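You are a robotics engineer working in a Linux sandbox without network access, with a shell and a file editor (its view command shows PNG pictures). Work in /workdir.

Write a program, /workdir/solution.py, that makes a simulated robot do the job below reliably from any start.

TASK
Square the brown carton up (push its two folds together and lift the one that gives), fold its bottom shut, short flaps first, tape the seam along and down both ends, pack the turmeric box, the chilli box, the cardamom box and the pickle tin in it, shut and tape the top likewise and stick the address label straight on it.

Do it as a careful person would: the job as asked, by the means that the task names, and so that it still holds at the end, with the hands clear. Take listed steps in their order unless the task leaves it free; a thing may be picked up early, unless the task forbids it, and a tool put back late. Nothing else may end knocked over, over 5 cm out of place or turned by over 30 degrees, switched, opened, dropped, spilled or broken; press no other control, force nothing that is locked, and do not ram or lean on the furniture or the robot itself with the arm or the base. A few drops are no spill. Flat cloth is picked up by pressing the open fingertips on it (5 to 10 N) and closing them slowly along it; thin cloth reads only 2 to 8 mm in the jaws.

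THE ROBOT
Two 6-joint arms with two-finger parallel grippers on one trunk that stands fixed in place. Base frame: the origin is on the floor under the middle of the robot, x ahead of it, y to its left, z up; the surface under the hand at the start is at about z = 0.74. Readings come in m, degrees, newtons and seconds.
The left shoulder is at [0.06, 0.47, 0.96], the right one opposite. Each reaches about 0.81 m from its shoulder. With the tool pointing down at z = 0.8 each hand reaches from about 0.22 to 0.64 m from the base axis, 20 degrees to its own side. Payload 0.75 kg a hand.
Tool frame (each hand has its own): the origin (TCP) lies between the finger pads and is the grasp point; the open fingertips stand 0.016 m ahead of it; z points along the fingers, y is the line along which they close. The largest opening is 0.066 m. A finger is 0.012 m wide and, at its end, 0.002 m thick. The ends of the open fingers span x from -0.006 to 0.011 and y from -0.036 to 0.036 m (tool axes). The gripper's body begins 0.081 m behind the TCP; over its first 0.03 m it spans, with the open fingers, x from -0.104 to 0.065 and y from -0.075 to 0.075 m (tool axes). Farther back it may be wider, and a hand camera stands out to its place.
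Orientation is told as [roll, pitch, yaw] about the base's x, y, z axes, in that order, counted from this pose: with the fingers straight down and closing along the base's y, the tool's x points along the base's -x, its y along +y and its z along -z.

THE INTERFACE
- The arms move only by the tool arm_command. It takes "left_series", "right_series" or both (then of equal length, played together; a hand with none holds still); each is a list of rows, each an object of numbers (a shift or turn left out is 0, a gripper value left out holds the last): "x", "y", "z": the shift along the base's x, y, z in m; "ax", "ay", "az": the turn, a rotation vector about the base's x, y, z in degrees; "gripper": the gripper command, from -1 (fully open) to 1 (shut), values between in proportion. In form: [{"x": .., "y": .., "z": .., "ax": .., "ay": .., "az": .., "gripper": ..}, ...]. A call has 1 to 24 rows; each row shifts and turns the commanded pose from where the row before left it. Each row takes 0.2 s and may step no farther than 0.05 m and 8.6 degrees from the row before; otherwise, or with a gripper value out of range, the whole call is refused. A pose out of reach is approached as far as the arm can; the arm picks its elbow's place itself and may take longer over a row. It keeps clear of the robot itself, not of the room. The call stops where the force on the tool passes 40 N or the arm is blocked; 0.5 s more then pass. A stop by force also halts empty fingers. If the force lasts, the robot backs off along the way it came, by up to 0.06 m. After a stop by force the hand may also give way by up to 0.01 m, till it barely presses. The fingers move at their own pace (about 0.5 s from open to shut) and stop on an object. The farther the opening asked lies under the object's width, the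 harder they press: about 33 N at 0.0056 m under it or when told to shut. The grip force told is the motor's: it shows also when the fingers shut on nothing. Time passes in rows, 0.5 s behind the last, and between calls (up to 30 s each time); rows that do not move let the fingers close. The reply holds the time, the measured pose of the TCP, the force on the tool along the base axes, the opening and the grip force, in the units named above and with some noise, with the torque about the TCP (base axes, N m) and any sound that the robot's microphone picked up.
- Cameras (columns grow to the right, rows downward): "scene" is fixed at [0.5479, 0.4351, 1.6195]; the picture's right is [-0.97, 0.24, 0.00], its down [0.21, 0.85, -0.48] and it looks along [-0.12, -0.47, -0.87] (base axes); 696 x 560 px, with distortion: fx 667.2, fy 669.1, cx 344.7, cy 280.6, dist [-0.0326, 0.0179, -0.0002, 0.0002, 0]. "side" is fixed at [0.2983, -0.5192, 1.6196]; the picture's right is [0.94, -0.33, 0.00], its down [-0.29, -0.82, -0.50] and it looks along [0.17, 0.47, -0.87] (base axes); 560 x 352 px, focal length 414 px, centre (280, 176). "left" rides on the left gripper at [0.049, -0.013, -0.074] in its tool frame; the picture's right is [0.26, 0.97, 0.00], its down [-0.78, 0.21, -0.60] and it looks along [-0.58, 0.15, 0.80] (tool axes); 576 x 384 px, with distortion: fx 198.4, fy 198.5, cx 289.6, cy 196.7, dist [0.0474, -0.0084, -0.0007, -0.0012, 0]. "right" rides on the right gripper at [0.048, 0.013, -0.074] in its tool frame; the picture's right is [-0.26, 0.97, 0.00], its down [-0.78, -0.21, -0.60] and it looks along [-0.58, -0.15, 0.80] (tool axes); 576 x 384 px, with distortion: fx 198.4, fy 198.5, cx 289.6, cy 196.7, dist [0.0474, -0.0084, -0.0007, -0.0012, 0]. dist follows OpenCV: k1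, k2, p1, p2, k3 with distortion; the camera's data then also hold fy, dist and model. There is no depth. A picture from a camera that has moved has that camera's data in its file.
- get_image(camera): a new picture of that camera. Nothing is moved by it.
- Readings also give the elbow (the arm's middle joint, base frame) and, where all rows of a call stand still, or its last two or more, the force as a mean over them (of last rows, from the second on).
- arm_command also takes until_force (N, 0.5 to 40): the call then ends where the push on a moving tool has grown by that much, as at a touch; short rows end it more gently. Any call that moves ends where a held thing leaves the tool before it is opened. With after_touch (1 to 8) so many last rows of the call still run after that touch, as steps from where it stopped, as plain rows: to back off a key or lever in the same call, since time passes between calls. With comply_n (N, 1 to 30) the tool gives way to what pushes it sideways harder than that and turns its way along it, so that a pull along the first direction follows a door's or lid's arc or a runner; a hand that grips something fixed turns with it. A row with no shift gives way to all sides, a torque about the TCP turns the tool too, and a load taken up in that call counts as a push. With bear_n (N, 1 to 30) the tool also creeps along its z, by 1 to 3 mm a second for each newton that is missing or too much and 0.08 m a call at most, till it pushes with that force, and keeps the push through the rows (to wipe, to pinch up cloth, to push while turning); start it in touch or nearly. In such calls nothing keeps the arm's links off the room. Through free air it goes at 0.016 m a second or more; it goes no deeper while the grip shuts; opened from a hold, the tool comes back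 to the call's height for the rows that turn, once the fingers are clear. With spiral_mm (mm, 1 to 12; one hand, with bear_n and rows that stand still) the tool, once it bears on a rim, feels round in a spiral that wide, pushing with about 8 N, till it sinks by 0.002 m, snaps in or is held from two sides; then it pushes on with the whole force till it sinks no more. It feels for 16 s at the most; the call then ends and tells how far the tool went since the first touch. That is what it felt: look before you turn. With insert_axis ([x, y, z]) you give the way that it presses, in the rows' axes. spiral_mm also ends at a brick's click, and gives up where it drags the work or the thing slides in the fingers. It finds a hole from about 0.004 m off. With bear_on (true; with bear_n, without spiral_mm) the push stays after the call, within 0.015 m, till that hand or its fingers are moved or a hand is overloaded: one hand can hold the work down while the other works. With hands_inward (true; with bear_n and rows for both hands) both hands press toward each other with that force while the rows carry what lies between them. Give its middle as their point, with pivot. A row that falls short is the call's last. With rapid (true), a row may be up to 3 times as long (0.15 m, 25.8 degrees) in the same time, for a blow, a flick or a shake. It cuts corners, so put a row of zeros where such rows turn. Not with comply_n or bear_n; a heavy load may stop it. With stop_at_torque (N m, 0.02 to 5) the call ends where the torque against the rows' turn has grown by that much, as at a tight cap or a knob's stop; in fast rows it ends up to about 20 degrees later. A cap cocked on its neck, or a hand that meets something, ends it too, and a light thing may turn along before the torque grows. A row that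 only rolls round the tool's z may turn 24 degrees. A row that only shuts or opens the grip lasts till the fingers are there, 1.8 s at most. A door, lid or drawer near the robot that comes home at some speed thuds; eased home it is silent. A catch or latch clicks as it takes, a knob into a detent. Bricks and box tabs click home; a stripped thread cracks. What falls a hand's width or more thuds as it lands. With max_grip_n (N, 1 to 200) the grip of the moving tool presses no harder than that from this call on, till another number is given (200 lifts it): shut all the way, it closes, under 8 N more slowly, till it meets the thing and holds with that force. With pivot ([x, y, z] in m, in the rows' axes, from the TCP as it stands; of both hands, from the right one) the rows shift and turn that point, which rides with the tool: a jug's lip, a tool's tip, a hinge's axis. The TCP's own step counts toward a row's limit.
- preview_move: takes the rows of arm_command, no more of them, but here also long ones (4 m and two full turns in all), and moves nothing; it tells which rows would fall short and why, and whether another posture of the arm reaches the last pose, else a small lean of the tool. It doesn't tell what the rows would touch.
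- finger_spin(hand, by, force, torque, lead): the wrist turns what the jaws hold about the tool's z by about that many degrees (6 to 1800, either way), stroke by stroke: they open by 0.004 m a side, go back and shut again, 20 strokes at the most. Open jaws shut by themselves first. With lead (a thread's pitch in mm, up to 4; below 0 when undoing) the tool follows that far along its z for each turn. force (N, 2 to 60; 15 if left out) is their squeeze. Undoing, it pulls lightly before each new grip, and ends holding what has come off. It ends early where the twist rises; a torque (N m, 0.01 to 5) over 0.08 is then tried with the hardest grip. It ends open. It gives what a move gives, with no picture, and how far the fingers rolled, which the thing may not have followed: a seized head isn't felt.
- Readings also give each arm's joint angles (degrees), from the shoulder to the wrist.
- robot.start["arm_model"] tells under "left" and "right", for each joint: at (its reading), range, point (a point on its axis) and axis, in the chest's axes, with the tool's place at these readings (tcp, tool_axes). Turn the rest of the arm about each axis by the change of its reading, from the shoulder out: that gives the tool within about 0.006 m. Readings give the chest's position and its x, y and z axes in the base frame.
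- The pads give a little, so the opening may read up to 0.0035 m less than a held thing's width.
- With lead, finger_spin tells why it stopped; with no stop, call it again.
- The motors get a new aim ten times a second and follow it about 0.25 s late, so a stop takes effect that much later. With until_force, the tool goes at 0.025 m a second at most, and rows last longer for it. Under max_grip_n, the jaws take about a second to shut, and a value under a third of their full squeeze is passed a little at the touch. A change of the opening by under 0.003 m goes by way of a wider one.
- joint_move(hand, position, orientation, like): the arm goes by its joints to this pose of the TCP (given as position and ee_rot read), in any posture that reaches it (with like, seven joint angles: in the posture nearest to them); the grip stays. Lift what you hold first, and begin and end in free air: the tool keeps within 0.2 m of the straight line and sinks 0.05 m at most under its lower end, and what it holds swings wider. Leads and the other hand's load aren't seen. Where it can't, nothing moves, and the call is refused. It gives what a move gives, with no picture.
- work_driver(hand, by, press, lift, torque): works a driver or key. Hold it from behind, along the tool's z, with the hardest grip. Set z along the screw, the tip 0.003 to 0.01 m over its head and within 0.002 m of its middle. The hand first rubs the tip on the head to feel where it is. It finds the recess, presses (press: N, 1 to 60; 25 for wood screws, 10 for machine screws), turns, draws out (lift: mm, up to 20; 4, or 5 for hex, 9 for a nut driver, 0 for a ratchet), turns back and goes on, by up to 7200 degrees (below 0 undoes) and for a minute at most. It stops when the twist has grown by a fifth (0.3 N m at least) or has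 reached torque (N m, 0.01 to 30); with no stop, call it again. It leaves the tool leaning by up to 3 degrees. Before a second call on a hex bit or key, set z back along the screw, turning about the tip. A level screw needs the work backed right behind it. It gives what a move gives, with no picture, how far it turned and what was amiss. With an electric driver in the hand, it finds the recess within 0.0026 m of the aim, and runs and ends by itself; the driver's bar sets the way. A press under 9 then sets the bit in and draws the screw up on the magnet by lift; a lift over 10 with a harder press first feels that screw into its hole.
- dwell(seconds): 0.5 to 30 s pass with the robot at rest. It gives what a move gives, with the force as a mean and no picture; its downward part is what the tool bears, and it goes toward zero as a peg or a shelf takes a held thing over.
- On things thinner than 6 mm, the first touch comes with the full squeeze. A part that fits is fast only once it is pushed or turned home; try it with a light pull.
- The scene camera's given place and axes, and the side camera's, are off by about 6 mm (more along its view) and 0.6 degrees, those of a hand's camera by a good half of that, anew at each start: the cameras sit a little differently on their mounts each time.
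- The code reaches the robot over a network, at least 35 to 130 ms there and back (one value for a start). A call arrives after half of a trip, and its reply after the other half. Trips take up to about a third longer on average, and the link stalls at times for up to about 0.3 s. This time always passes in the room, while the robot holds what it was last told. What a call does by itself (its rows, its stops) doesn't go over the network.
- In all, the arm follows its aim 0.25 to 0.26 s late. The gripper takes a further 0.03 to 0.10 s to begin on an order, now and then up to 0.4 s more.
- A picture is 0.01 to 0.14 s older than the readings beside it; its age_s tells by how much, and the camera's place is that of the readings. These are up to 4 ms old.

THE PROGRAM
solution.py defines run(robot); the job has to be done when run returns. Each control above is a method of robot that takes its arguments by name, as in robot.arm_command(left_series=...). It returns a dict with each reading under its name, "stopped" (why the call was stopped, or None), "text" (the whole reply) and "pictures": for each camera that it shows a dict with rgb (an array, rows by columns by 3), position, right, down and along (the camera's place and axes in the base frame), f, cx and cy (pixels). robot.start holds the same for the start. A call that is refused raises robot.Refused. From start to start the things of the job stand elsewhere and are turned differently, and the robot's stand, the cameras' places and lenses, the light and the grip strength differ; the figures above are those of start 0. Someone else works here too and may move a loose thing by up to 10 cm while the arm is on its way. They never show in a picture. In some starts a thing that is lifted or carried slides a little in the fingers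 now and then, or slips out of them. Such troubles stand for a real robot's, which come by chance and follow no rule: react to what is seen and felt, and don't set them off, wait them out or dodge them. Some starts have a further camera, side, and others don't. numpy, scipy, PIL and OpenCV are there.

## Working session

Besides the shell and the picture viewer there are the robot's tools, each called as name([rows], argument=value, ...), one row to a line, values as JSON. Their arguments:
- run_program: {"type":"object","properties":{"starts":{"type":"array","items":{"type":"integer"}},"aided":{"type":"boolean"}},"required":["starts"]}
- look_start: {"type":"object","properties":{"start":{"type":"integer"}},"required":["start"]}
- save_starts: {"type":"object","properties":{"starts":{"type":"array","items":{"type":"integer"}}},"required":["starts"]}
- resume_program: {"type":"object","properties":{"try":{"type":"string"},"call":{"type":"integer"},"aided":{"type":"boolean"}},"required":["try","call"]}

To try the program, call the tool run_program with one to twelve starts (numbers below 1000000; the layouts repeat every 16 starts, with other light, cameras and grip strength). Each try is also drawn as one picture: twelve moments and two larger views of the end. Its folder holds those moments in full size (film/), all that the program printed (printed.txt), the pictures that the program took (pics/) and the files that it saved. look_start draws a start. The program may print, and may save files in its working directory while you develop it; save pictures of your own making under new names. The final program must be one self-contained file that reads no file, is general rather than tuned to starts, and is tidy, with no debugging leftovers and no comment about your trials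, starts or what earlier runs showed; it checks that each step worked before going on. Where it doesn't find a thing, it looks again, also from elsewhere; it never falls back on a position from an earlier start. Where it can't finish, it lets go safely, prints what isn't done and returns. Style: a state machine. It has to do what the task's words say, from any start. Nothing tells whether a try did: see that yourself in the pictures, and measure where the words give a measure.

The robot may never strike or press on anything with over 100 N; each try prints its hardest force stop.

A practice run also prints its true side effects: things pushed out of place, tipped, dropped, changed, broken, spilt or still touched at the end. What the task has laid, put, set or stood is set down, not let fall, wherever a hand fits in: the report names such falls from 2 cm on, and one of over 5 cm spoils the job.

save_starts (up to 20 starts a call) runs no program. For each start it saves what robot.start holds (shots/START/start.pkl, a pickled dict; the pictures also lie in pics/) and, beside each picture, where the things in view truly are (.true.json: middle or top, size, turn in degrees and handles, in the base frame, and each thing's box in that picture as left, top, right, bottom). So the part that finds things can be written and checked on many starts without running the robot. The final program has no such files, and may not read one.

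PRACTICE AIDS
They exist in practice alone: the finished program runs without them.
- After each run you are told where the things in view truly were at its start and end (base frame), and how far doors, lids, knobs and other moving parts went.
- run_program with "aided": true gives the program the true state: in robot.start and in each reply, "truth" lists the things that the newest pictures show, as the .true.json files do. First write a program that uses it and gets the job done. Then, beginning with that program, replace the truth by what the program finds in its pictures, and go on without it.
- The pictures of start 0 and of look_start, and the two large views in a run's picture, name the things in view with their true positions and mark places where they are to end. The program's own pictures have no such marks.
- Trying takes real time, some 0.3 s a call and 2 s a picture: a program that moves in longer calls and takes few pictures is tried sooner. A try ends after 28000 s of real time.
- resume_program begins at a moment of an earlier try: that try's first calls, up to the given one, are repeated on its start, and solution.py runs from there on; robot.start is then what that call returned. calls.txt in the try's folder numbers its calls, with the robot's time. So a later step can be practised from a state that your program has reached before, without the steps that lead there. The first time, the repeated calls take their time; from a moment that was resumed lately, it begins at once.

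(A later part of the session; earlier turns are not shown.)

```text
truly, at the end (base frame, m): brown carton middle [0.351, -0.238, 0.877], turned -59.0 degrees; turmeric box middle [0.374, 0.09, 0.757], turned 24.0 degrees; brown carton inside top [0.425, -0.192, 0.922], turned -59.0 degrees; chilli box middle [0.39, 0.241, 0.757], turned -168.0 degrees; cardamom box middle [0.561, 0.114, 0.755], turned 73.0 degrees; pickle tin middle [0.496, 0.277, 0.761], turned -88.0 degrees; address label middle [0.593, 0.255, 0.815], turned -94.0 degrees; brown carton left bottom flap middle [0.384, -0.126, 0.923], turned to 90.0 degrees (shut 90.0, open 0.0); brown carton left wall middle [0.362, -0.089, 0.876], turned to 89.2 degrees (shut 90.0, open 0.0); brown carton front bottom flap middle [0.387, -0.215, 0.928], turned to 90.2 degrees (shut 90.0, open 0.0); brown carton back bottom flap middle [0.463, -0.172, 0.928], turned to 90.3 degrees (shut 90.0, open 0.0); brown carton back wall middle [0.5, -0.149, 0.877], turned to 90.8 degrees (shut 90.0, open 0.0); brown carton left top flap middle [0.363, -0.09, 0.786], turned to 0.0 degrees (shut 90.0, open 0.0); brown carton right bottom flap middle [0.467, -0.26, 0.924], turned to 90.7 degrees (shut 90.0, open 0.0); brown carton front top flap middle [0.351, -0.238, 0.783], turned to -0.1 degrees (shut 90.0, open 0.0); brown carton right wall middle [0.489, -0.298, 0.878], turned to 89.2 degrees (shut 90.0, open 0.0)
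truly, parts that move: brown carton left bottom flap turns from 90 (shut) to 0 (open) degrees: 0 at the start, 0 to 94.5 on the way, 90 at the end; brown carton left wall turns from 90 (shut) to 0 (open) degrees: 2 at the start, 2 to 135 on the way, 89.2 at the end; brown carton front bottom flap turns from 90 (shut) to 0 (open) degrees: 0 at the start, -0.3 to 90.3 on the way, 90.2 at the end; brown carton left top flap turns from 90 (shut) to 0 (open) degrees: 0 at the start, 0 to 0 on the way, 0 at the end; brown carton front top flap turns from 90 (shut) to 0 (open) degrees: 0 at the start, -1.6 to 0.4 on the way, -0.1 at the end; brown carton back bottom flap turns from 90 (shut) to 0 (open) degrees: 0 at the start, 0 to 90.3 on the way, 90.3 at the end; brown carton back wall turns from 90 (shut) to 0 (open) degrees: 178 at the start, 45 to 178 on the way, 90.8 at the end; brown carton back top flap turns from 90 (shut) to 0 (open) degrees: 0 at the start, -0.2 to 2.5 on the way, 0.8 at the end
Trouble in check_tape: the tape does not hold the flaps.
Trouble in check_tape: the tape does not hold the flaps.
Trouble in check_tape: the tape does not hold the flaps.
Trouble in check_tape: the tape does not hold the flaps.
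Trouble in check_tape: the tape does not hold the flaps.
halted

start 32: the program ran to its end; ended at 925 s after 641 calls; force stops 0; side effects: none; picture: runs/068_start32/film.png
truly, at the start (base frame, m): brown carton middle [0.446, -0.085, 0.742], turned -90.0 degrees; turmeric box middle [0.313, 0.108, 0.757], turned -90.0 degrees; brown carton inside top [0.401, -0.085, 0.828], turned -90.0 degrees; chilli box middle [0.371, 0.229, 0.757], turned -142.0 degrees; cardamom box middle [0.453, 0.101, 0.755], turned 70.0 degrees; pickle tin middle [0.473, 0.26, 0.761], turned 174.0 degrees; address label middle [0.566, 0.165, 0.815], turned -90.0 degrees; brown carton left bottom flap middle [0.356, -0.05, 0.749], turned to 0.0 degrees (shut 90.0, open 0.0); brown carton front bottom flap middle [0.352, -0.085, 0.742], turned to 0.0 degrees (shut 90.0, open 0.0); brown carton back bottom flap middle [0.352, -0.255, 0.752], turned to 0.0 degrees (shut 90.0, open 0.0); brown carton left wall middle [0.446, -0.05, 0.749], turned to 2.0 degrees (shut 90.0, open 0.0); brown carton right bottom flap middle [0.356, -0.29, 0.745], turned to -0.0 degrees (shut 90.0, open 0.0); label feeder middle [0.592, 0.165, 0.777], turned -90.0 degrees; brown carton back wall middle [0.446, -0.255, 0.752], turned to 178.0 degrees (shut 90.0, open 0.0); brown carton right wall middle [0.446, -0.29, 0.745], turned to 2.0 degrees (shut 90.0, open 0.0); brown carton left top flap middle [0.536, -0.05, 0.749], turned to 0.0 degrees (shut 90.0, open 0.0)
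truly, at the end (base frame, m): brown carton middle [0.502, -0.104, 0.792], turned -63.0 degrees; address label middle [0.391, -0.16, 0.845], turned -153.0 degrees; brown carton right top flap middle [0.459, -0.215, 0.839], turned to 90.7 degrees (shut 90.0, open 0.0); brown carton back top flap middle [0.386, -0.165, 0.843], turned to 90.2 degrees (shut 90.0, open 0.0); red tape gun middle [0.453, -0.507, 0.769], turned 9.0 degrees
truly, parts that move: brown carton left bottom flap turns from 90 (shut) to 0 (open) degrees: 0 at the start, 0 to 94.1 on the way, 89.7 at the end; brown carton front bottom flap turns from 90 (shut) to 0 (open) degrees: 0 at the start, 0 to 90.3 on the way, 90.1 at the end; brown carton back bottom flap turns from 90 (shut) to 0 (open) degrees: 0 at the start, -0.6 to 90.3 on the way, 90.1 at the end; brown carton left wall turns from 90 (shut) to 0 (open) degrees: 2 at the start, 2 to 135 on the way, 89.1 at the end; brown carton right bottom flap turns from 90 (shut) to 0 (open) degrees: -0 at the start, -0 to 172 on the way, 89.7 at the end; brown carton back wall turns from 90 (shut) to 0 (open) degrees: 178 at the start, 45 to 178 on the way, 90.9 at the end; brown carton right wall turns from 90 (shut) to 0 (open) degrees: 2 at the start, 2 to 135 on the way, 89.1 at the end; brown carton left top flap turns from 90 (shut) to 0 (open) degrees: 0 at the start, -0.4 to 94.6 on the way, 89.9 at the end
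The job is done.

start 33: the program ran to its end; ended at 1402 s after 923 calls; force stops 0; side effects: pa carton back top is still touched; pa carton front top is still touched; picture: runs/068_start33/film.png
truly, at the start (base frame, m): brown carton middle [0.46, -0.231, 0.742], turned -92.0 degrees; turmeric box middle [0.382, 0.225, 0.757], turned -31.0 degrees; brown carton inside top [0.415, -0.229, 0.828], turned -92.0 degrees; chilli box middle [0.388, 0.072, 0.757], turned 30.0 degrees; cardamom box middle [0.539, 0.222, 0.755], turned 149.0 degrees; pickle tin middle [0.383, -0.047, 0.761], turned 126.0 degrees; address label middle [0.578, 0.038, 0.815], turned -89.0 degrees; brown carton left bottom flap middle [0.371, -0.192, 0.749], turned to 0.0 degrees (shut 90.0, open 0.0); brown carton front bottom flap middle [0.366, -0.227, 0.742], turned to 0.0 degrees (shut 90.0, open 0.0); brown carton left wall middle [0.461, -0.196, 0.749], turned to 2.0 degrees (shut 90.0, open 0.0); brown carton back bottom flap middle [0.359, -0.397, 0.752], turned to 0.0 degrees (shut 90.0, open 0.0); brown carton back wall middle [0.453, -0.401, 0.752], turned to 178.0 degrees (shut 90.0, open 0.0); brown carton left top flap middle [0.551, -0.199, 0.749], turned to 0.0 degrees (shut 90.0, open 0.0); brown carton front top flap middle [0.554, -0.235, 0.742], turned to 0.0 degrees (shut 90.0, open 0.0); brown carton back top flap middle [0.547, -0.404, 0.752], turned to 0.0 degrees (shut 90.0, open 0.0); label feeder middle [0.604, 0.039, 0.777], turned -89.0 degrees
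truly, at the end (base frame, m): brown carton middle [0.511, -0.102, 0.792], turned -65.0 degrees; address label middle [0.578, 0.038, 0.815], turned -89.0 degrees; brown carton left top flap middle [0.402, -0.069, 0.839], turned to 90.0 degrees (shut 90.0, open 0.0); brown carton left wall middle [0.382, -0.031, 0.792], turned to 87.7 degrees (shut 90.0, open 0.0); brown carton front top flap middle [0.472, -0.12, 0.843], turned to 90.3 degrees (shut 90.0, open 0.0); brown carton back top flap middle [0.395, -0.163, 0.843], turned to 90.1 degrees (shut 90.0, open 0.0); brown carton back wall middle [0.356, -0.181, 0.792], turned to 92.3 degrees (shut 90.0, open 0.0); brown carton right top flap middle [0.465, -0.214, 0.838], turned to 91.3 degrees (shut 90.0, open 0.0); brown carton right wall middle [0.484, -0.252, 0.792], turned to 87.7 degrees (shut 90.0, open 0.0); label feeder middle [0.604, 0.039, 0.777], turned -89.0 degrees
truly, parts that move: brown carton left bottom flap turns from 90 (shut) to 0 (open) degrees: 0 at the start, 0 to 94.2 on the way, 89.7 at the end; brown carton front bottom flap turns from 90 (shut) to 0 (open) degrees: 0 at the start, 0 to 90.3 on the way, 90 at the end; brown carton left wall turns from 90 (shut) to 0 (open) degrees: 2 at the start, 2 to 135 on the way, 87.7 at the end; brown carton back bottom flap turns from 90 (shut) to 0 (open) degrees: 0 at the start, 0 to 90.3 on the way, 90 at the end; brown carton back wall turns from 90 (shut) to 0 (open) degrees: 178 at the start, 45 to 178 on the way, 92.3 at the end; brown carton left top flap turns from 90 (shut) to 0 (open) degrees: 0 at the start, 0 to 94.7 on the way, 90 at the end; brown carton front top flap turns from 90 (shut) to 0 (open) degrees: 0 at the start, -0.5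 to 90.3 on the way, 90.3 at the end; brown carton back top flap turns from 90 (shut) to 0 (open) degrees: 0 at the start, 0 to 90.3 on the way, 90.1 at the end
No tape on the right end and the left end.
No tape on the right end.
No tape on the right end.
No tape on the right end.
halted

start 34: the program ran to its end; ended at 1023 s after 710 calls; force stops 0; side effects: none; picture: runs/068_start34/film.png
truly, at the start (base frame, m): turmeric box middle [0.35, -0.007, 0.757], turned 166.0 degrees; brown carton inside top [0.451, -0.185, 0.828], turned -90.0 degrees; chilli box middle [0.399, 0.149, 0.757], turned -157.0 degrees; cardamom box middle [0.501, 0.02, 0.755], turned -80.0 degrees; pickle tin middle [0.51, 0.212, 0.761], turned 25.0 degrees; address label middle [0.616, 0.065, 0.815], turned -90.0 degrees; brown carton back bottom flap middle [0.402, -0.355, 0.752], turned to 0.0 degrees (shut 90.0, open 0.0); brown carton front bottom flap middle [0.402, -0.185, 0.742], turned to 0.0 degrees (shut 90.0, open 0.0); brown carton left bottom flap middle [0.406, -0.15, 0.749], turned to 0.0 degrees (shut 90.0, open 0.0); brown carton back wall middle [0.496, -0.355, 0.752], turned to 178.0 degrees (shut 90.0, open 0.0); brown carton left wall middle [0.496, -0.15, 0.749], turned to 2.0 degrees (shut 90.0, open 0.0); brown carton back top flap middle [0.59, -0.355, 0.752], turned to 0.0 degrees (shut 90.0, open 0.0); brown carton front top flap middle [0.59, -0.185, 0.742], turned to 0.0 degrees (shut 90.0, open 0.0); brown carton left top flap middle [0.586, -0.15, 0.749], turned to 0.0 degrees (shut 90.0, open 0.0); label feeder middle [0.642, 0.065, 0.777], turned -90.0 degrees; red tape gun middle [0.505, -0.606, 0.769], turned 10.0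 degrees
truly, at the end (base frame, m): brown carton middle [0.506, -0.103, 0.792], turned -62.0 degrees; address label middle [0.394, -0.163, 0.845], turned -153.0 degrees; brown carton right top flap middle [0.466, -0.213, 0.839], turned to 90.6 degrees (shut 90.0, open 0.0); brown carton back top flap middle [0.391, -0.164, 0.843], turned to 90.2 degrees (shut 90.0, open 0.0)
truly, parts that move: brown carton back bottom flap turns from 90 (shut) to 0 (open) degrees: 0 at the start, 0 to 90.3 on the way, 90 at the end; brown carton front bottom flap turns from 90 (shut) to 0 (open) degrees: 0 at the start, -0.2 to 90.3 on the way, 90 at the end; brown carton left bottom flap turns from 90 (shut) to 0 (open) degrees: 0 at the start, 0 to 94.5 on the way, 89.7 at the end; brown carton back wall turns from 90 (shut) to 0 (open) degrees: 178 at the start, 45 to 178 on the way, 90.4 at the end; brown carton left wall turns from 90 (shut) to 0 (open) degrees: 2 at the start, 2 to 135 on the way, 89.6 at the end; brown carton back top flap turns from 90 (shut) to 0 (open) degrees: 0 at the start, 0 to 90.3 on the way, 90.2 at the end; brown carton front top flap turns from 90 (shut) to 0 (open) degrees: 0 at the start, -2 to 90.3 on the way, 90.2 at the end; brown carton left top flap turns from 90 (shut) to 0 (open) degrees: 0 at the start, 0 to 94.9 on the way, 89.9 at the end
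Trouble in tape: a move was stopped.
The job is done.

start 36: the program ran to its end; ended at 1064 s after 703 calls; force stops 0; side effects: none; picture: runs/068_start36/film.png
truly, at the start (base frame, m): brown carton middle [0.514, -0.186, 0.742], turned -94.0 degrees; turmeric box middle [0.446, 0.02, 0.757], turned -6.0 degrees; brown carton inside top [0.47, -0.183, 0.828], turned -94.0 degrees; chilli box middle [0.438, 0.157, 0.757], turned 25.0 degrees; cardamom box middle [0.547, 0.028, 0.755], turned -98.0 degrees; pickle tin middle [0.507, 0.291, 0.761], turned -64.0 degrees; address label middle [0.657, 0.147, 0.815], turned -63.0 degrees; brown carton left bottom flap middle [0.427, -0.145, 0.749], turned to 0.0 degrees (shut 90.0, open 0.0); brown carton front bottom flap middle [0.421, -0.18, 0.742], turned to 0.0 degrees (shut 90.0, open 0.0); brown carton left wall middle [0.516, -0.151, 0.749], turned to 2.0 degrees (shut 90.0, open 0.0); brown carton back bottom flap middle [0.41, -0.35, 0.752], turned to 0.0 degrees (shut 90.0, open 0.0); brown carton left top flap middle [0.606, -0.157, 0.749], turned to 0.0 degrees (shut 90.0, open 0.0); brown carton right bottom flap middle [0.412, -0.385, 0.745], turned to -0.0 degrees (shut 90.0, open 0.0); brown carton back wall middle [0.503, -0.356, 0.752], turned to 178.0 degrees (shut 90.0, open 0.0); brown carton front top flap middle [0.608, -0.192, 0.742], turned to 0.0 degrees (shut 90.0, open 0.0); brown carton right wall middle [0.501, -0.391, 0.745], turned to 2.0 degrees (shut 90.0, open 0.0)
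truly, at the end (base frame, m): brown carton middle [0.515, -0.103, 0.792], turned -64.0 degrees; address label middle [0.399, -0.159, 0.845], turned -157.0 degrees; brown carton right top flap middle [0.472, -0.214, 0.838], turned to 91.6 degrees (shut 90.0, open 0.0); brown carton back top flap middle [0.4, -0.164, 0.843], turned to 90.1 degrees (shut 90.0, open 0.0)
truly, parts that move: brown carton left bottom flap turns from 90 (shut) to 0 (open) degrees: 0 at the start, 0 to 94.4 on the way, 89.7 at the end; brown carton front bottom flap turns from 90 (shut) to 0 (open) degrees: 0 at the start, -1.2 to 90.3 on the way, 90 at the end; brown carton left wall turns from 90 (shut) to 0 (open) degrees: 2 at the start, 2 to 135 on the way, 88.8 at the end; brown carton back bottom flap turns from 90 (shut) to 0 (open) degrees: 0 at the start, -0.2 to 90.3 on the way, 90.1 at the end; brown carton left top flap turns from 90 (shut) to 0 (open) degrees: 0 at the start, 0 to 94.1 on the way, 89.9 at the end; brown carton right bottom flap turns from 90 (shut) to 0 (open) degrees: -0 at the start, -0 to 172 on the way, 89.7 at the end; brown carton back wall turns from 90 (shut) to 0 (open) degrees: 178 at the start, 45 to 178 on the way, 91.2 at the end; brown carton front top flap turns from 90 (shut) to 0 (open) degrees: 0 at the start, 0 to 90.3 on the way, 90.2 at the end
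The job is done.

start 39: the program ran to its end; ended at 804 s after 522 calls; force stops 0; side effects: none; picture: runs/068_start39/film.png
truly, at the start (base frame, m): brown carton middle [0.501, -0.207, 0.742], turned -101.0 degrees; turmeric box middle [0.394, 0.243, 0.757], turned 103.0 degrees; brown carton inside top [0.457, -0.198, 0.828], turned -101.0 degrees; chilli box middle [0.371, 0.132, 0.757], turned 26.0 degrees; cardamom box middle [0.398, 0.027, 0.755], turned -151.0 degrees; pickle tin middle [0.555, -0.014, 0.761], turned -155.0 degrees; address label middle [0.576, 0.165, 0.815], turned -108.0 degrees; brown carton left bottom flap middle [0.42, -0.155, 0.749], turned to 0.0 degrees (shut 90.0, open 0.0); brown carton front bottom flap middle [0.409, -0.188, 0.742], turned to 0.0 degrees (shut 90.0, open 0.0); brown carton left wall middle [0.508, -0.172, 0.749], turned to 2.0 degrees (shut 90.0, open 0.0); brown carton back bottom flap middle [0.376, -0.355, 0.752], turned to 0.0 degrees (shut 90.0, open 0.0); brown carton back wall middle [0.468, -0.373, 0.752], turned to 178.0 degrees (shut 90.0, open 0.0); brown carton left top flap middle [0.596, -0.19, 0.749], turned to 0.0 degrees (shut 90.0, open 0.0); brown carton front top flap middle [0.593, -0.225, 0.742], turned to 0.0 degrees (shut 90.0, open 0.0); label feeder middle [0.601, 0.157, 0.777], turned -108.0 degrees
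truly, at the end (base frame, m): brown carton middle [0.522, -0.218, 0.792], turned -92.0 degrees; turmeric box middle [0.391, -0.148, 0.764], turned 90.0 degrees; brown carton inside top [0.435, -0.215, 0.748], turned -92.0 degrees; chilli box middle [0.483, -0.149, 0.764], turned 88.0 degrees; cardamom box middle [0.478, -0.233, 0.761], turned -94.0 degrees; pickle tin middle [0.635, -0.024, 0.761], turned -155.0 degrees; address label middle [0.576, 0.165, 0.815], turned -108.0 degrees; brown carton right top flap middle [0.431, -0.34, 0.882], turned to -0.0 degrees (shut 90.0, open 0.0); brown carton back top flap middle [0.348, -0.218, 0.886], turned to 0.1 degrees (shut 90.0, open 0.0); brown carton right wall middle [0.43, -0.34, 0.792], turned to 87.8 degrees (shut 90.0, open 0.0); brown carton front top flap middle [0.521, -0.218, 0.886], turned to 0.4 degrees (shut 90.0, open 0.0); brown carton back wall middle [0.348, -0.218, 0.792], turned to 92.2 degrees (shut 90.0, open 0.0)
truly, parts that move: brown carton left bottom flap turns from 90 (shut) to 0 (open) degrees: 0 at the start, 0 to 94.2 on the way, 89.9 at the end; brown carton front bottom flap turns from 90 (shut) to 0 (open) degrees: 0 at the start, -0.2 to 90.3 on the way, 90.1 at the end; brown carton left wall turns from 90 (shut) to 0 (open) degrees: 2 at the start, 2 to 135 on the way, 87.8 at the end; brown carton back bottom flap turns from 90 (shut) to 0 (open) degrees: 0 at the start, 0 to 90.3 on the way, 90.1 at the end; brown carton back wall turns from 90 (shut) to 0 (open) degrees: 178 at the start, 45 to 178 on the way, 92.2 at the end; brown carton left top flap turns from 90 (shut) to 0 (open) degrees: 0 at the start, 0 to 0 on the way, 0 at the end; brown carton front top flap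 turns from 90 (shut) to 0 (open) degrees: 0 at the start, 0 to 1 on the way, 0.4 at the end; brown carton back top flap turns from 90 (shut) to 0 (open) degrees: 0 at the start, 0 to 0.6 on the way, 0.1 at the end
Trouble in pack: the pickle tin cannot be taken.
Trouble in pack: the pickle tin cannot be taken.
Trouble in pack: the pickle tin cannot be taken.
Trouble in pack: the pickle tin cannot be taken.
Trouble in pack: the pickle tin cannot be taken.
Trouble in pack: the pickle tin cannot be taken.
halted

start 43: the program ran to its end; ended at 932 s after 620 calls; force stops 0; side effects: none; picture: runs/068_start43/film.png
truly, at the start (base frame, m): brown carton middle [0.446, -0.085, 0.742], turned -90.0 degrees; turmeric box middle [0.285, 0.101, 0.757], turned -86.0 degrees; brown carton inside top [0.401, -0.085, 0.828], turned -90.0 degrees; chilli box middle [0.465, 0.156, 0.757], turned -125.0 degrees; cardamom box middle [0.471, 0.298, 0.755], turned 8.0 degrees; pickle tin middle [0.367, 0.317, 0.761], turned -64.0 degrees; address label middle [0.566, 0.165, 0.815], turned -90.0 degrees; brown carton front bottom flap middle [0.352, -0.085, 0.742], turned to 0.0 degrees (shut 90.0, open 0.0); brown carton left bottom flap middle [0.356, -0.05, 0.749], turned to 0.0 degrees (shut 90.0, open 0.0); brown carton left wall middle [0.446, -0.05, 0.749], turned to 2.0 degrees (shut 90.0, open 0.0); brown carton back bottom flap middle [0.352, -0.255, 0.752], turned to 0.0 degrees (shut 90.0, open 0.0); brown carton back wall middle [0.446, -0.255, 0.752], turned to 178.0 degrees (shut 90.0, open 0.0); brown carton left top flap middle [0.536, -0.05, 0.749], turned to 0.0 degrees (shut 90.0, open 0.0); brown carton front top flap middle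 [0.54, -0.085, 0.742], turned to 0.0 degrees (shut 90.0, open 0.0); brown carton back top flap middle [0.54, -0.255, 0.752], turned to 0.0 degrees (shut 90.0, open 0.0); label feeder middle [0.592, 0.165, 0.777], turned -90.0 degrees
truly, at the end (base frame, m): brown carton middle [0.518, -0.105, 0.792], turned -65.0 degrees; address label middle [0.401, -0.167, 0.845], turned -155.0 degrees; brown carton right top flap middle [0.474, -0.216, 0.838], turned to 91.0 degrees (shut 90.0, open 0.0); red tape gun middle [0.455, -0.508, 0.769], turned 8.0 degrees; brown carton back top flap middle [0.403, -0.165, 0.843], turned to 90.2 degrees (shut 90.0, open 0.0)
truly, parts that move: brown carton front bottom flap turns from 90 (shut) to 0 (open) degrees: 0 at the start, -0.3 to 90.3 on the way, 90 at the end; brown carton left bottom flap turns from 90 (shut) to 0 (open) degrees: 0 at the start, 0 to 95.5 on the way, 89.7 at the end; brown carton left wall turns from 90 (shut) to 0 (open) degrees: 2 at the start, 2 to 135 on the way, 88.3 at the end; brown carton back bottom flap turns from 90 (shut) to 0 (open) degrees: 0 at the start, -1.8 to 90.3 on the way, 90 at the end; brown carton back wall turns from 90 (shut) to 0 (open) degrees: 178 at the start, 45 to 178 on the way, 91.7 at the end; brown carton left top flap turns from 90 (shut) to 0 (open) degrees: 0 at the start, 0 to 95 on the way, 90 at the end; brown carton front top flap turns from 90 (shut) to 0 (open) degrees: 0 at the start, 0 to 90.3 on the way, 90.2 at the end; brown carton back top flap turns from 90 (shut) to 0 (open) degrees: 0 at the start, -0.2 to 90.3 on the way, 90.2 at the end
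The job is done.

start 56: the program ran to its end; ended at 1249 s after 811 calls; force stops 0; side effects: none; picture: runs/068_start56/film.png
truly, at the start (base frame, m): brown carton middle [0.482, -0.207, 0.742], turned -96.0 degrees; turmeric box middle [0.327, 0.05, 0.757], turned -159.0 degrees; brown carton inside top [0.438, -0.202, 0.828], turned -96.0 degrees; chilli box middle [0.321, 0.176, 0.757], turned 78.0 degrees; cardamom box middle [0.462, -0.01, 0.755], turned 115.0 degrees; pickle tin middle [0.481, 0.164, 0.761], turned 77.0 degrees; address label middle [0.572, 0.028, 0.815], turned -100.0 degrees; brown carton left bottom flap middle [0.397, -0.162, 0.749], turned to 0.0 degrees (shut 90.0, open 0.0); brown carton front bottom flap middle [0.389, -0.197, 0.742], turned to 0.0 degrees (shut 90.0, open 0.0); brown carton back bottom flap middle [0.37, -0.366, 0.752], turned to 0.0 degrees (shut 90.0, open 0.0); brown carton left wall middle [0.486, -0.172, 0.749], turned to 2.0 degrees (shut 90.0, open 0.0); label feeder middle [0.598, 0.023, 0.777], turned -100.0 degrees; brown carton back wall middle [0.463, -0.376, 0.752], turned to 178.0 degrees (shut 90.0, open 0.0); brown carton left top flap middle [0.575, -0.182, 0.749], turned to 0.0 degrees (shut 90.0, open 0.0); brown carton front top flap middle [0.575, -0.218, 0.742], turned to 0.0 degrees (shut 90.0, open 0.0); brown carton back top flap middle [0.557, -0.386, 0.752], turned to -0.1 degrees (shut 90.0, open 0.0)
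truly, at the end (base frame, m): brown carton middle [0.517, -0.101, 0.792], turned -64.0 degrees; address label middle [0.439, 0.064, 0.74], turned -114.0 degrees; label feeder middle [0.598, 0.023, 0.777], turned -100.0 degrees; brown carton left top flap middle [0.406, -0.07, 0.839], turned to 90.0 degrees (shut 90.0, open 0.0); brown carton front top flap middle [0.478, -0.12, 0.843], turned to 90.3 degrees (shut 90.0, open 0.0); brown carton left wall middle [0.386, -0.032, 0.792], turned to 88.7 degrees (shut 90.0, open 0.0); brown carton back top flap middle [0.401, -0.162, 0.843], turned to 90.1 degrees (shut 90.0, open 0.0); brown carton right top flap middle [0.473, -0.212, 0.838], turned to 91.6 degrees (shut 90.0, open 0.0); brown carton right wall middle [0.493, -0.25, 0.792], turned to 88.7 degrees (shut 90.0, open 0.0); carton leaflet middle [0.744, -0.314, 0.873], turned -108.0 degrees
truly, parts that move: brown carton left bottom flap turns from 90 (shut) to 0 (open) degrees: 0 at the start, 0 to 94.5 on the way, 89.7 at the end; brown carton front bottom flap turns from 90 (shut) to 0 (open) degrees: 0 at the start, 0 to 90.3 on the way, 90 at the end; brown carton back bottom flap turns from 90 (shut) to 0 (open) degrees: 0 at the start, 0 to 90.3 on the way, 90.1 at the end; brown carton left wall turns from 90 (shut) to 0 (open) degrees: 2 at the start, 2 to 135 on the way, 88.7 at the end; brown carton back wall turns from 90 (shut) to 0 (open) degrees: 178 at the start, 45 to 178 on the way, 91.3 at the end; brown carton left top flap turns from 90 (shut) to 0 (open) degrees: 0 at the start, 0 to 94.5 on the way, 90 at the end; brown carton front top flap turns from 90 (shut) to 0 (open) degrees: 0 at the start, -1.2 to 90.3 on the way, 90.3 at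 the end; brown carton back top flap turns from 90 (shut) to 0 (open) degrees: -0.1 at the start, -0.1 to 90.3 on the way, 90.1 at the end
Trouble in square_up: the carton is not in sight.
Trouble in label: the label is not in the jaws.
Trouble in label: the feeder is not in sight.
Trouble in label: the feeder is not in sight.
Trouble in label: the feeder is not in sight.
Trouble in label: the feeder is not in sight.
halted

start 58: the program ran to its end; ended at 983 s after 673 calls; force stops 0; side effects: none; picture: runs/068_start58/film.png
truly, at the start (base frame, m): brown carton middle [0.39, -0.167, 0.742], turned -80.0 degrees; turmeric box middle [0.323, 0.042, 0.757], turned 47.0 degrees; brown carton inside top [0.346, -0.174, 0.828], turned -80.0 degrees; chilli box middle [0.364, 0.286, 0.757], turned 94.0 degrees; cardamom box middle [0.481, 0.057, 0.755], turned -59.0 degrees; pickle tin middle [0.34, 0.173, 0.761], turned -124.0 degrees; address label middle [0.621, 0.108, 0.815], turned -113.0 degrees; brown carton left wall middle [0.384, -0.132, 0.749], turned to 2.0 degrees (shut 90.0, open 0.0); brown carton left bottom flap middle [0.295, -0.148, 0.749], turned to 0.0 degrees (shut 90.0, open 0.0); brown carton front bottom flap middle [0.298, -0.183, 0.742], turned to 0.0 degrees (shut 90.0, open 0.0); brown carton left top flap middle [0.473, -0.116, 0.749], turned to 0.0 degrees (shut 90.0, open 0.0); brown carton front top flap middle [0.483, -0.15, 0.742], turned to 0.0 degrees (shut 90.0, open 0.0); brown carton back wall middle [0.42, -0.334, 0.752], turned to 178.0 degrees (shut 90.0, open 0.0); brown carton back bottom flap middle [0.327, -0.35, 0.752], turned to 0.0 degrees (shut 90.0, open 0.0); brown carton back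 top flap middle [0.512, -0.318, 0.752], turned to 0.0 degrees (shut 90.0, open 0.0); brown carton right wall middle [0.426, -0.369, 0.745], turned to 2.0 degrees (shut 90.0, open 0.0)
truly, at the end (base frame, m): brown carton middle [0.515, -0.101, 0.792], turned -65.0 degrees; address label middle [0.4, -0.156, 0.845], turned -155.0 degrees; brown carton right top flap middle [0.47, -0.212, 0.838], turned to 91.2 degrees (shut 90.0, open 0.0); brown carton back top flap middle [0.399, -0.161, 0.843], turned to 90.1 degrees (shut 90.0, open 0.0)
truly, parts that move: brown carton left wall turns from 90 (shut) to 0 (open) degrees: 2 at the start, 2 to 135 on the way, 88.4 at the end; brown carton left bottom flap turns from 90 (shut) to 0 (open) degrees: 0 at the start, 0 to 94.5 on the way, 89.7 at the end; brown carton front bottom flap turns from 90 (shut) to 0 (open) degrees: 0 at the start, -0.2 to 90.3 on the way, 90 at the end; brown carton left top flap turns from 90 (shut) to 0 (open) degrees: 0 at the start, 0 to 94.3 on the way, 89.9 at the end; brown carton front top flap turns from 90 (shut) to 0 (open) degrees: 0 at the start, -0.6 to 90.3 on the way, 90.2 at the end; brown carton back wall turns from 90 (shut) to 0 (open) degrees: 178 at the start, 45 to 178 on the way, 91.6 at the end; brown carton back bottom flap turns from 90 (shut) to 0 (open) degrees: 0 at the start, -0.9 to 90.3 on the way, 90.1 at the end; brown carton back top flap turns from 90 (shut) to 0 (open) degrees: 0 at the start, -0.6 to 90.3 on the way, 90.1 at the end
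The job is done.
```

```bash
cd /workdir; cp -r src bak/src_068; grep -n -A32 "^== turn" runs/068_start28/log.txt | cut -c1-230 | head -60; echo; grep -n -A14 "^== turn" runs/068_start29/log.txt | cut -c1-230
```

```text
184:== turn call 309 t 468.8 cpu 33
185-   a 314 carry_carton:1571 l (343 -57 855) e(-1 -2 3) [61 38 110 -6 -46 2] 14.4s
186-   a 317 carry_carton:1571 r (481 -329 852) e(0 1 0) [-1 43 80 43 90 47] 8.0s
187-  see 321 carton moved 1.3 Carton (412 -194) yaw 26.2 corner 89.7 flaps [87 89 84 87] sup 0.75 n 461 doubt (2 4) cpu 0.9  | true (339 -230 876) y-63.0 t90 bbf=90 fbf=90 lbf=90 lw=88 rbf=91
188-   m 322 carry_carton:1572 | l (354 -83 851) e(-3 0 -1) F[-7 12 3] w60.1 q5=-41 T0.13 | r (467 -305 852) e(-1 -1 1) F[6 -5 -5] w60.1 q5=86 T0.06
189-   m 324 carry_carton:1573 | l (439 -95 853) e(-1 1 -8) F[-10 17 2] w60.1 q5=-45 T-0.11 | r (441 -348 865) e(1 -4 5) F[0 -8 -5] w59.8 q5=67 T0.10
190-   m 325 carry_carton:1575 | l (436 -74 805) e(-4 2 -6) F[10 -11 -5] w60.1 q5=-42 T-0.06 | r (438 -364 812) e(-2 0 2) F[-7 2 3] w59.8 q5=61 T0.12
191-   m 326 carry_carton:1576 | l (436 -53 827) e(-4 1 -5) F[9 -9 -4] w60.1 q5=-43 T-0.04 | r (441 -386 835) e(1 -1 3) F[0 1 -5] w59.8 q5=65 T-0.07
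192-  see 330 carton moved 11.7 Carton (445 -225) yaw 2.0 corner 87.6 flaps [2 0 1 1] sup 0.43 n 255 doubt (5 5) cpu 0.9  | true (491 -218 915) y-89.0 t180 bbf=90 fbf=90 lbf=89 lw=88 rbf=89
193-== pack call 333 t 519.7 cpu 35
194-   a 337 lift_good:1331 r (284 65 808) e(0 -3 -5) [68 37 85 -2 29 0] 9.6s
195-  see 340 chilli box moved 1.7 Good (292 92) yaw 427.2 sup 0.89 n 166 doubt (3 5) cpu 0.0  | true (296 92 757) y-112.0 t0
196-   m 341 lift_good:1335 | r (287 79 777) e(-2 -5 -5) F[-3 -11 3] w65.8 q5=27 T-0.05
197-   m 343 lift_good:1337 | r (290 87 751) e(1 3 4) F[0 -1 3] w65.8 q5=23 T0.04
198-   m 344 lift_good:1338 | r (290 88 751) e(1 5 5) F[1 4 4] w49.2 q5=22 T0.03
199-   m 345 lift_good:1344 | r (287 86 812) e(-1 2 0) F[0 -1 -7] w49.2 q5=31 T0.04
200-   a 348 put_inside:1426 r (478 -180 958) e(-1 -3 -4) [30 10 101 22 36 -84] 5.6s
201-  see 352 carton moved 3.4 Carton (447 -222) yaw 2.1 corner 88.0 flaps [0 -1 1 2] sup 0.48 n 216 doubt (5 5) cpu 0.9  | true (491 -218 915) y-89.0 t180 bbf=90 fbf=90 lbf=89 lw=88
202-   a 354 put_inside:1426 r (480 -174 960) e(-1 0 -2) [30 11 100 21 37 -84] 3.1s
203-   m 355 put_inside:1427 | r (489 -166 935) e(9 8 44) F[-5 -6 29] w49.7 q5=25 T0.19
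204-  !! arm_command 356 547.8 stopped in row 2 (right hand): the force on the tool passed its limit at 43 N (the readings are from after the stop); the commanded pose is now the me | 
205-  XX Trouble('a move was stopped') ['pack:2179', 'put_inside:1428', 'correct:447', 'move:426']
206-== recover call 356 t 547.8 cpu 37
207-   m 358 let_go:2219 | l (320 447 1150) e(-4 0 -4) F[-2 -1 -3] w66.2 q5=80 T-0.05
208-   m 359 retreat:434 | r (499 -163 1134) e(6 3 3) F[-10 -6 -8] w51.1 q5=59 T-0.06
209-   a 362 put_down:1349 r (291 84 796) e(2 0 0) [69 42 79 -3 30 0] 4.8s
210-   m 363 put_down:1350 | r (292 87 751) e(4 3 6) F[1 0 3] w51.1 q5=23 T-0.04
211-   m 364 put_down:1353 | r (290 84 746) e(1 1 1) F[-3 -8 4] w66.3 q5=23 T0.09
212-   m 365 put_down:1354 | r (291 84 813) e(3 0 1) F[0 -1 -4] w66.3 q5=31 T-0.05
213-   m 366 let_go:2219 | r (292 85 814) e(3 1 2) F[0 -1 -5] w66.3 q5=31 T0.02
214-   m 367 retreat:434 | r (279 58 877) e(3 4 4) F[4 11 -3] w66.3 q5=36 T-0.03
215-== pack call 387 t 585.5 cpu 59
216-   a 389 lift_good:1331 r (284 67 812) e(1 0 -1) [68 37 85 -2 28 -2] 26.9s

142:== turn call 247 t 372.5 cpu 32
143-   a 251 carry_carton:1571 l (348 -53 856) e(2 0 0) [61 38 111 4 -44 0] 13.6s
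144-   a 254 carry_carton:1571 r (497 -322 855) e(0 -1 -1) [-2 47 71 48 96 50] 7.5s
145-  see 258 carton moved 4.0 Carton (423 -187) yaw 27.9 corner 87.9 flaps [92 90 88 92] sup 0.69 n 283 doubt (3 4) cpu 1.0  | true (341 -228 876) y-61.0 t90 bbf=90 fbf=90 lbf=90 lw=87 rbf=93
146-   a 261 carry_carton:1571 l (351 -49 854) e(1 1 -2) [59 38 111 0 -43 2] 3.6s
147-   a 262 carry_carton:1571 r (496 -322 857) e(1 1 1) [-2 46 74 48 95 49] 0.8s
148-   m 263 carry_carton:1572 | l (363 -77 853) e(-1 1 -3) F[-7 14 2] w59.4 q5=-38 T0.09 | r (482 -301 854) e(1 -5 -2) F[14 -7 -4] w60.0 q5=91 T-0.02
149-   m 265 carry_carton:1573 | l (441 -91 854) e(1 5 -11) F[-9 17 0] w59.4 q5=-43 T-0.11 | r (442 -349 869) e(2 -5 4) F[0 -8 -3] w59.8 q5=70 T0.04
150-   m 266 carry_carton:1575 | l (441 -76 807) e(1 0 -7) F[13 -12 -4] w59.4 q5=-41 T-0.05 | r (439 -365 815) e(-1 -1 0) F[-5 0 2] w59.8 q5=64 T0.17
151-   m 267 carry_carton:1576 | l (440 -55 831) e(0 0 -5) F[10 -10 -4] w59.4 q5=-41 T-0.02 | r (441 -386 839) e(1 -1 3) F[0 1 -5] w59.8 q5=68 T-0.05
152-  see 271 carton moved 9.0 Carton (443 -225) yaw -1.5 corner 91.6 flaps [0 1 0 1] sup 0.75 n 320 doubt (4 3) cpu 0.1  | true (524 -222 792) y-92.0 t90 bbf=90 fbf=90 lbf=89 lw=87 rbf=89
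153-== pack call 274 t 423.5 cpu 34
154-   a 278 lift_good:1331 l (352 120 820) e(2 0 0) [49 30 92 2 61 54] 4.9s
155-  see 281 turmeric box moved 1.1 Good (352 121) yaw 4.3 sup 0.84 n 113 doubt (4 3) cpu 0.0  | true (346 120 757) y4.0 t0
156-   m 282 lift_good:1335 | l (351 124 783) e(1 3 -2) F[0 -2 3] w65.8 q5=55 T-0.05
```

```bash
cd /workdir && grep -n -m1 -A62 "^== tape" runs/068_start31/log.txt | cut -c1-230
```

```text
79:== tape call 153 t 238.9 cpu 24
80-   a 156 take_gun:1762 r (463 -532 833) e(-1 0 0) [-9 25 102 0 57 167] 10.8s
81-  see 159 gun moved 1.8 Gun (415 -538) yaw 4.0 sup 0.66 n 149 doubt (5 3) cpu 0.3  | true (511 -514 769) y4.0 t0
82-   a 160 take_gun:1762 r (463 -535 834) e(0 0 2) [-9 24 102 0 57 167] 1.3s
83-   m 161 take_gun:1763 | r (459 -533 761) e(-3 1 -2) F[1 1 1] w50.2 q5=46 T-0.05
84-   m 162 take_gun:1764 | r (458 -535 759) e(-5 -1 -3) F[0 0 4] w20.0 q5=46 T0.03
85-   m 163 take_gun:1770 | r (392 -551 997) e(2 -1 1) F[0 0 -9] w20.0 q5=114 T0.16
86-  see_gun_in_hand 171 ('(193 33 -22)', '[0 2 0]', 'at', '(-168 -36 106)', 'sup 0.49', ' | true (346 -228 876) y-61.0 t90 bbf=90 fbf=90 lbf=90 lw=89 rbf=91') cpu 0.1
87-   a 173 tape_right_end:1891 r (499 -324 881) e(1 1 -1) [-17 44 110 -45 -72 105] 5.5s
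88-  see 177 carton moved 1.0 Carton (420 -186) yaw 29.6 corner 88.3 flaps [90 91 90 90] sup 0.74 n 320 doubt (4 5) cpu 0.9  | true (346 -228 876) y-61.0 t90 bbf=90 fbf=90 lbf=90 lw=89 rbf=91
89-  see_gun_in_hand 181 ('(192 33 -25)', '[0 4 0]', 'at', '(-160 -3 -43)', 'sup 0.50', ' | true (346 -228 876) y-61.0 t90 bbf=90 fbf=90 lbf=90 lw=89 rbf=91') cpu 0.1
90-   m 182 tape_right_end:1895 | r (499 -327 880) e(1 -2 -1) F[7 -3 -12] w20.0 q5=-72 T-0.25
91-  heard 185 rip, rip
92-   m 185 tape_right_end:1897 | r (483 -297 953) e(0 1 -1) F[7 -2 -11] w20.0 q5=-66 T-0.33
93-   m 186 tape_seam:1912 | r (478 -286 958) e(5 -7 2) F[10 0 -5] w20.0 q5=-31 T0.19
94-  see_gun_in_hand 190 ('(194 32 -27)', '[1 4 0]', 'at', '(-117 0 32)', 'sup 0.40', ' | true (346 -228 876) y-61.0 t90 bbf=90 fbf=90 lbf=90 lw=89 rbf=91') cpu 0.1
95-   m 191 land_roller:1905 | r (477 -288 956) e(5 -10 3) F[2 -1 -1] w20.0 q5=-30 T0.08
96-   m 193 land_roller:1907 | r (473 -275 942) e(2 1 1) F[4 1 10] w20.0 q5=-34 T-0.05
97-  heard 194 rip, rip
98-   m 194 tape_seam:1917 | r (429 -199 943) e(2 0 1) F[0 -4 9] w20.0 q5=-34 T0.02
99-  see_gun_in_hand 198 ('(194 33 -28)', '[1 5 0]', 'at', '(-15 1 19)', 'sup 0.41', ' | true (346 -228 876) y-61.0 t90 bbf=90 fbf=90 lbf=90 lw=89 rbf=91') cpu 0.1
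100-   m 199 hold_beside_seam:1885 | l (435 -71 955) e(1 5 -4) F[-10 8 1] w10.2 q5=61 T-0.04
101-   m 201 hold_beside_seam:1887 | l (441 -101 937) e(-2 -1 2) F[10 -8 22] w10.2 q5=59 T-0.01
102-  heard 202 rip, rip, rip
103-   m 202 tape_seam:1923 | r (373 -98 942) e(2 1 0) F[0 -4 9] w20.0 q5=-44 T-0.04
104-  way 0
105-  heard 203 rip
106-   m 203 tape_left_end:1928 | r (342 -50 920) e(2 -5 -5) F[0 -9 -3] w19.8 q5=-56 T0.33
107-  see_gun_in_hand 207 ('(192 33 -33)', '[0 6 0]', 'at', '(159 -6 -2)', 'sup 0.62', ' | true (346 -228 876) y-61.0 t90 bbf=90 fbf=90 lbf=90 lw=89 rbf=91') cpu 0.1
108-  way 0
109-   m 208 tape_left_end:1931 | r (351 -61 909) e(5 -5 -3) F[-1 -9 0] w19.8 q5=-60 T0.47
110-  heard 211 rip
111-   m 211 tape_left_end:1933 | l (438 -100 936) e(-6 0 2) F[-4 3 21] w10.2 q5=60 T0.04 | r (355 -71 911) e(2 -3 -2) F[-2 19 -12] w19.9 q5=-62 T0.54
112-  heard 212 rip
113-   m 212 tape_left_end:1935 | r (356 -70 882) e(3 -2 1) F[-5 0 1] w20.0 q5=-64 T0.32
114-  heard 213 snap
115-   m 214 tape_left_end:1936 | r (320 -9 987) e(-4 7 3) F[0 2 -9] w20.0 q5=-52 T0.22
116-   m 215 draw_tape:1946 | l (467 -15 983) e(1 -2 3) F[13 -9 0] w10.2 q5=67 T-0.07
117-   m 223 put_gun_back:1789 | r (458 -540 773) e(-4 1 0) F[0 0 3] w19.6 q5=48 T-0.12
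118-   m 224 put_gun_back:1792 | r (458 -541 762) e(-5 0 -1) F[3 1 7] w19.6 q5=46 T-0.11
119-   m 225 put_gun_back:1793 | r (456 -541 759) e(-7 1 -4) F[0 0 3] w49.5 q5=46 T-0.02
120-   m 226 put_gun_back:1794 | r (459 -542 832) e(-4 0 0) F[0 0 -4] w49.5 q5=57 T0.05
121-== check_tape call 226 t 348.6 cpu 27
122-   a 229 tape_gaps:1954 l (345 -49 973) e(1 3 -1) [61 28 68 0 55 2] 5.7s
123-   a 233 tape_gaps:1954 r (495 -320 971) e(-2 1 -3) [7 28 70 28 94 -110] 11.6s
124-  XX Trouble('the tape does not hold the flaps') ['check_tape:2148', 'tape_gaps:1958']
125-== recover call 237 t 365.9 cpu 34
126-   m 239 let_go:2219 | r (494 -320 969) e(-2 1 -4) F[-3 1 0] w65.5 q5=93 T0.03
127-   m 240 retreat:434 | r (513 -349 1034) e(1 1 -1) F[-13 0 -5] w65.5 q5=108 T-0.03
128-   m 241 let_go:2219 | l (342 -48 976) e(-1 3 2) F[3 -4 0] w65.4 q5=54 T-0.03
129-   m 242 retreat:434 | l (326 -19 1034) e(-1 3 -2) F[1 -1 -4] w65.4 q5=62 T0.09
130-== place_carton call 263 t 402.3 cpu 48
131-== shut call 263 t 402.3 cpu 48
132-   a 266 press_long_flaps:1700 l (383 -124 1009) e(-2 0 0) [62 39 49 -1 50 2] 19.0s
133-  see 270 carton moved 0.4 Carton (421 -188) yaw 29.8 corner 88.5 flaps [86 90 57 63] sup 0.83 n 498 doubt (3 3) cpu 0.1  | true (347 -231 876) y-60.0 t90 bbf=90 fbf=90 lbf=90 lw=89 rbf=91
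134-   m 271 press_long_flaps:1701 | l (382 -123 935) e(-2 1 5) F[0 0 7] w65.4 q5=34 T0.11
135-   m 272 hold_long_flaps:1704 | l (382 -122 934) e(-3 2 3) F[1 -4 21] w65.4 q5=34 T0.09
136-  see 276 carton moved 2.2 Carton (422 -189) yaw 30.2 corner 88.4 flaps [89 91 88 88] sup 0.75 n 423 doubt (4 3) cpu 0.1  | true (348 -232 877) y-60.0 t90 bbf=90 fbf=90 lbf=90 lw=89 rbf=91
137-== tape call 276 t 426.1 cpu 48
138-   a 279 take_gun:1762 r (463 -541 835) e(0 0 2) [-10 24 102 0 58 166] 7.4s
139-  see 282 gun moved 0.9 Gun (414 -548) yaw 7.4 sup 0.68 n 155 doubt (6 3) cpu 0.3  | true (509 -520 769) y7.0 t0
140-   m 283 take_gun:1763 | r (460 -542 761) e(-3 0 -2) F[1 0 2] w49.5 q5=47 T-0.08
141-   m 284 take_gun:1764 | r (459 -542 760) e(-3 0 -2) F[-1 2 4] w21.6 q5=47 T0.06
```

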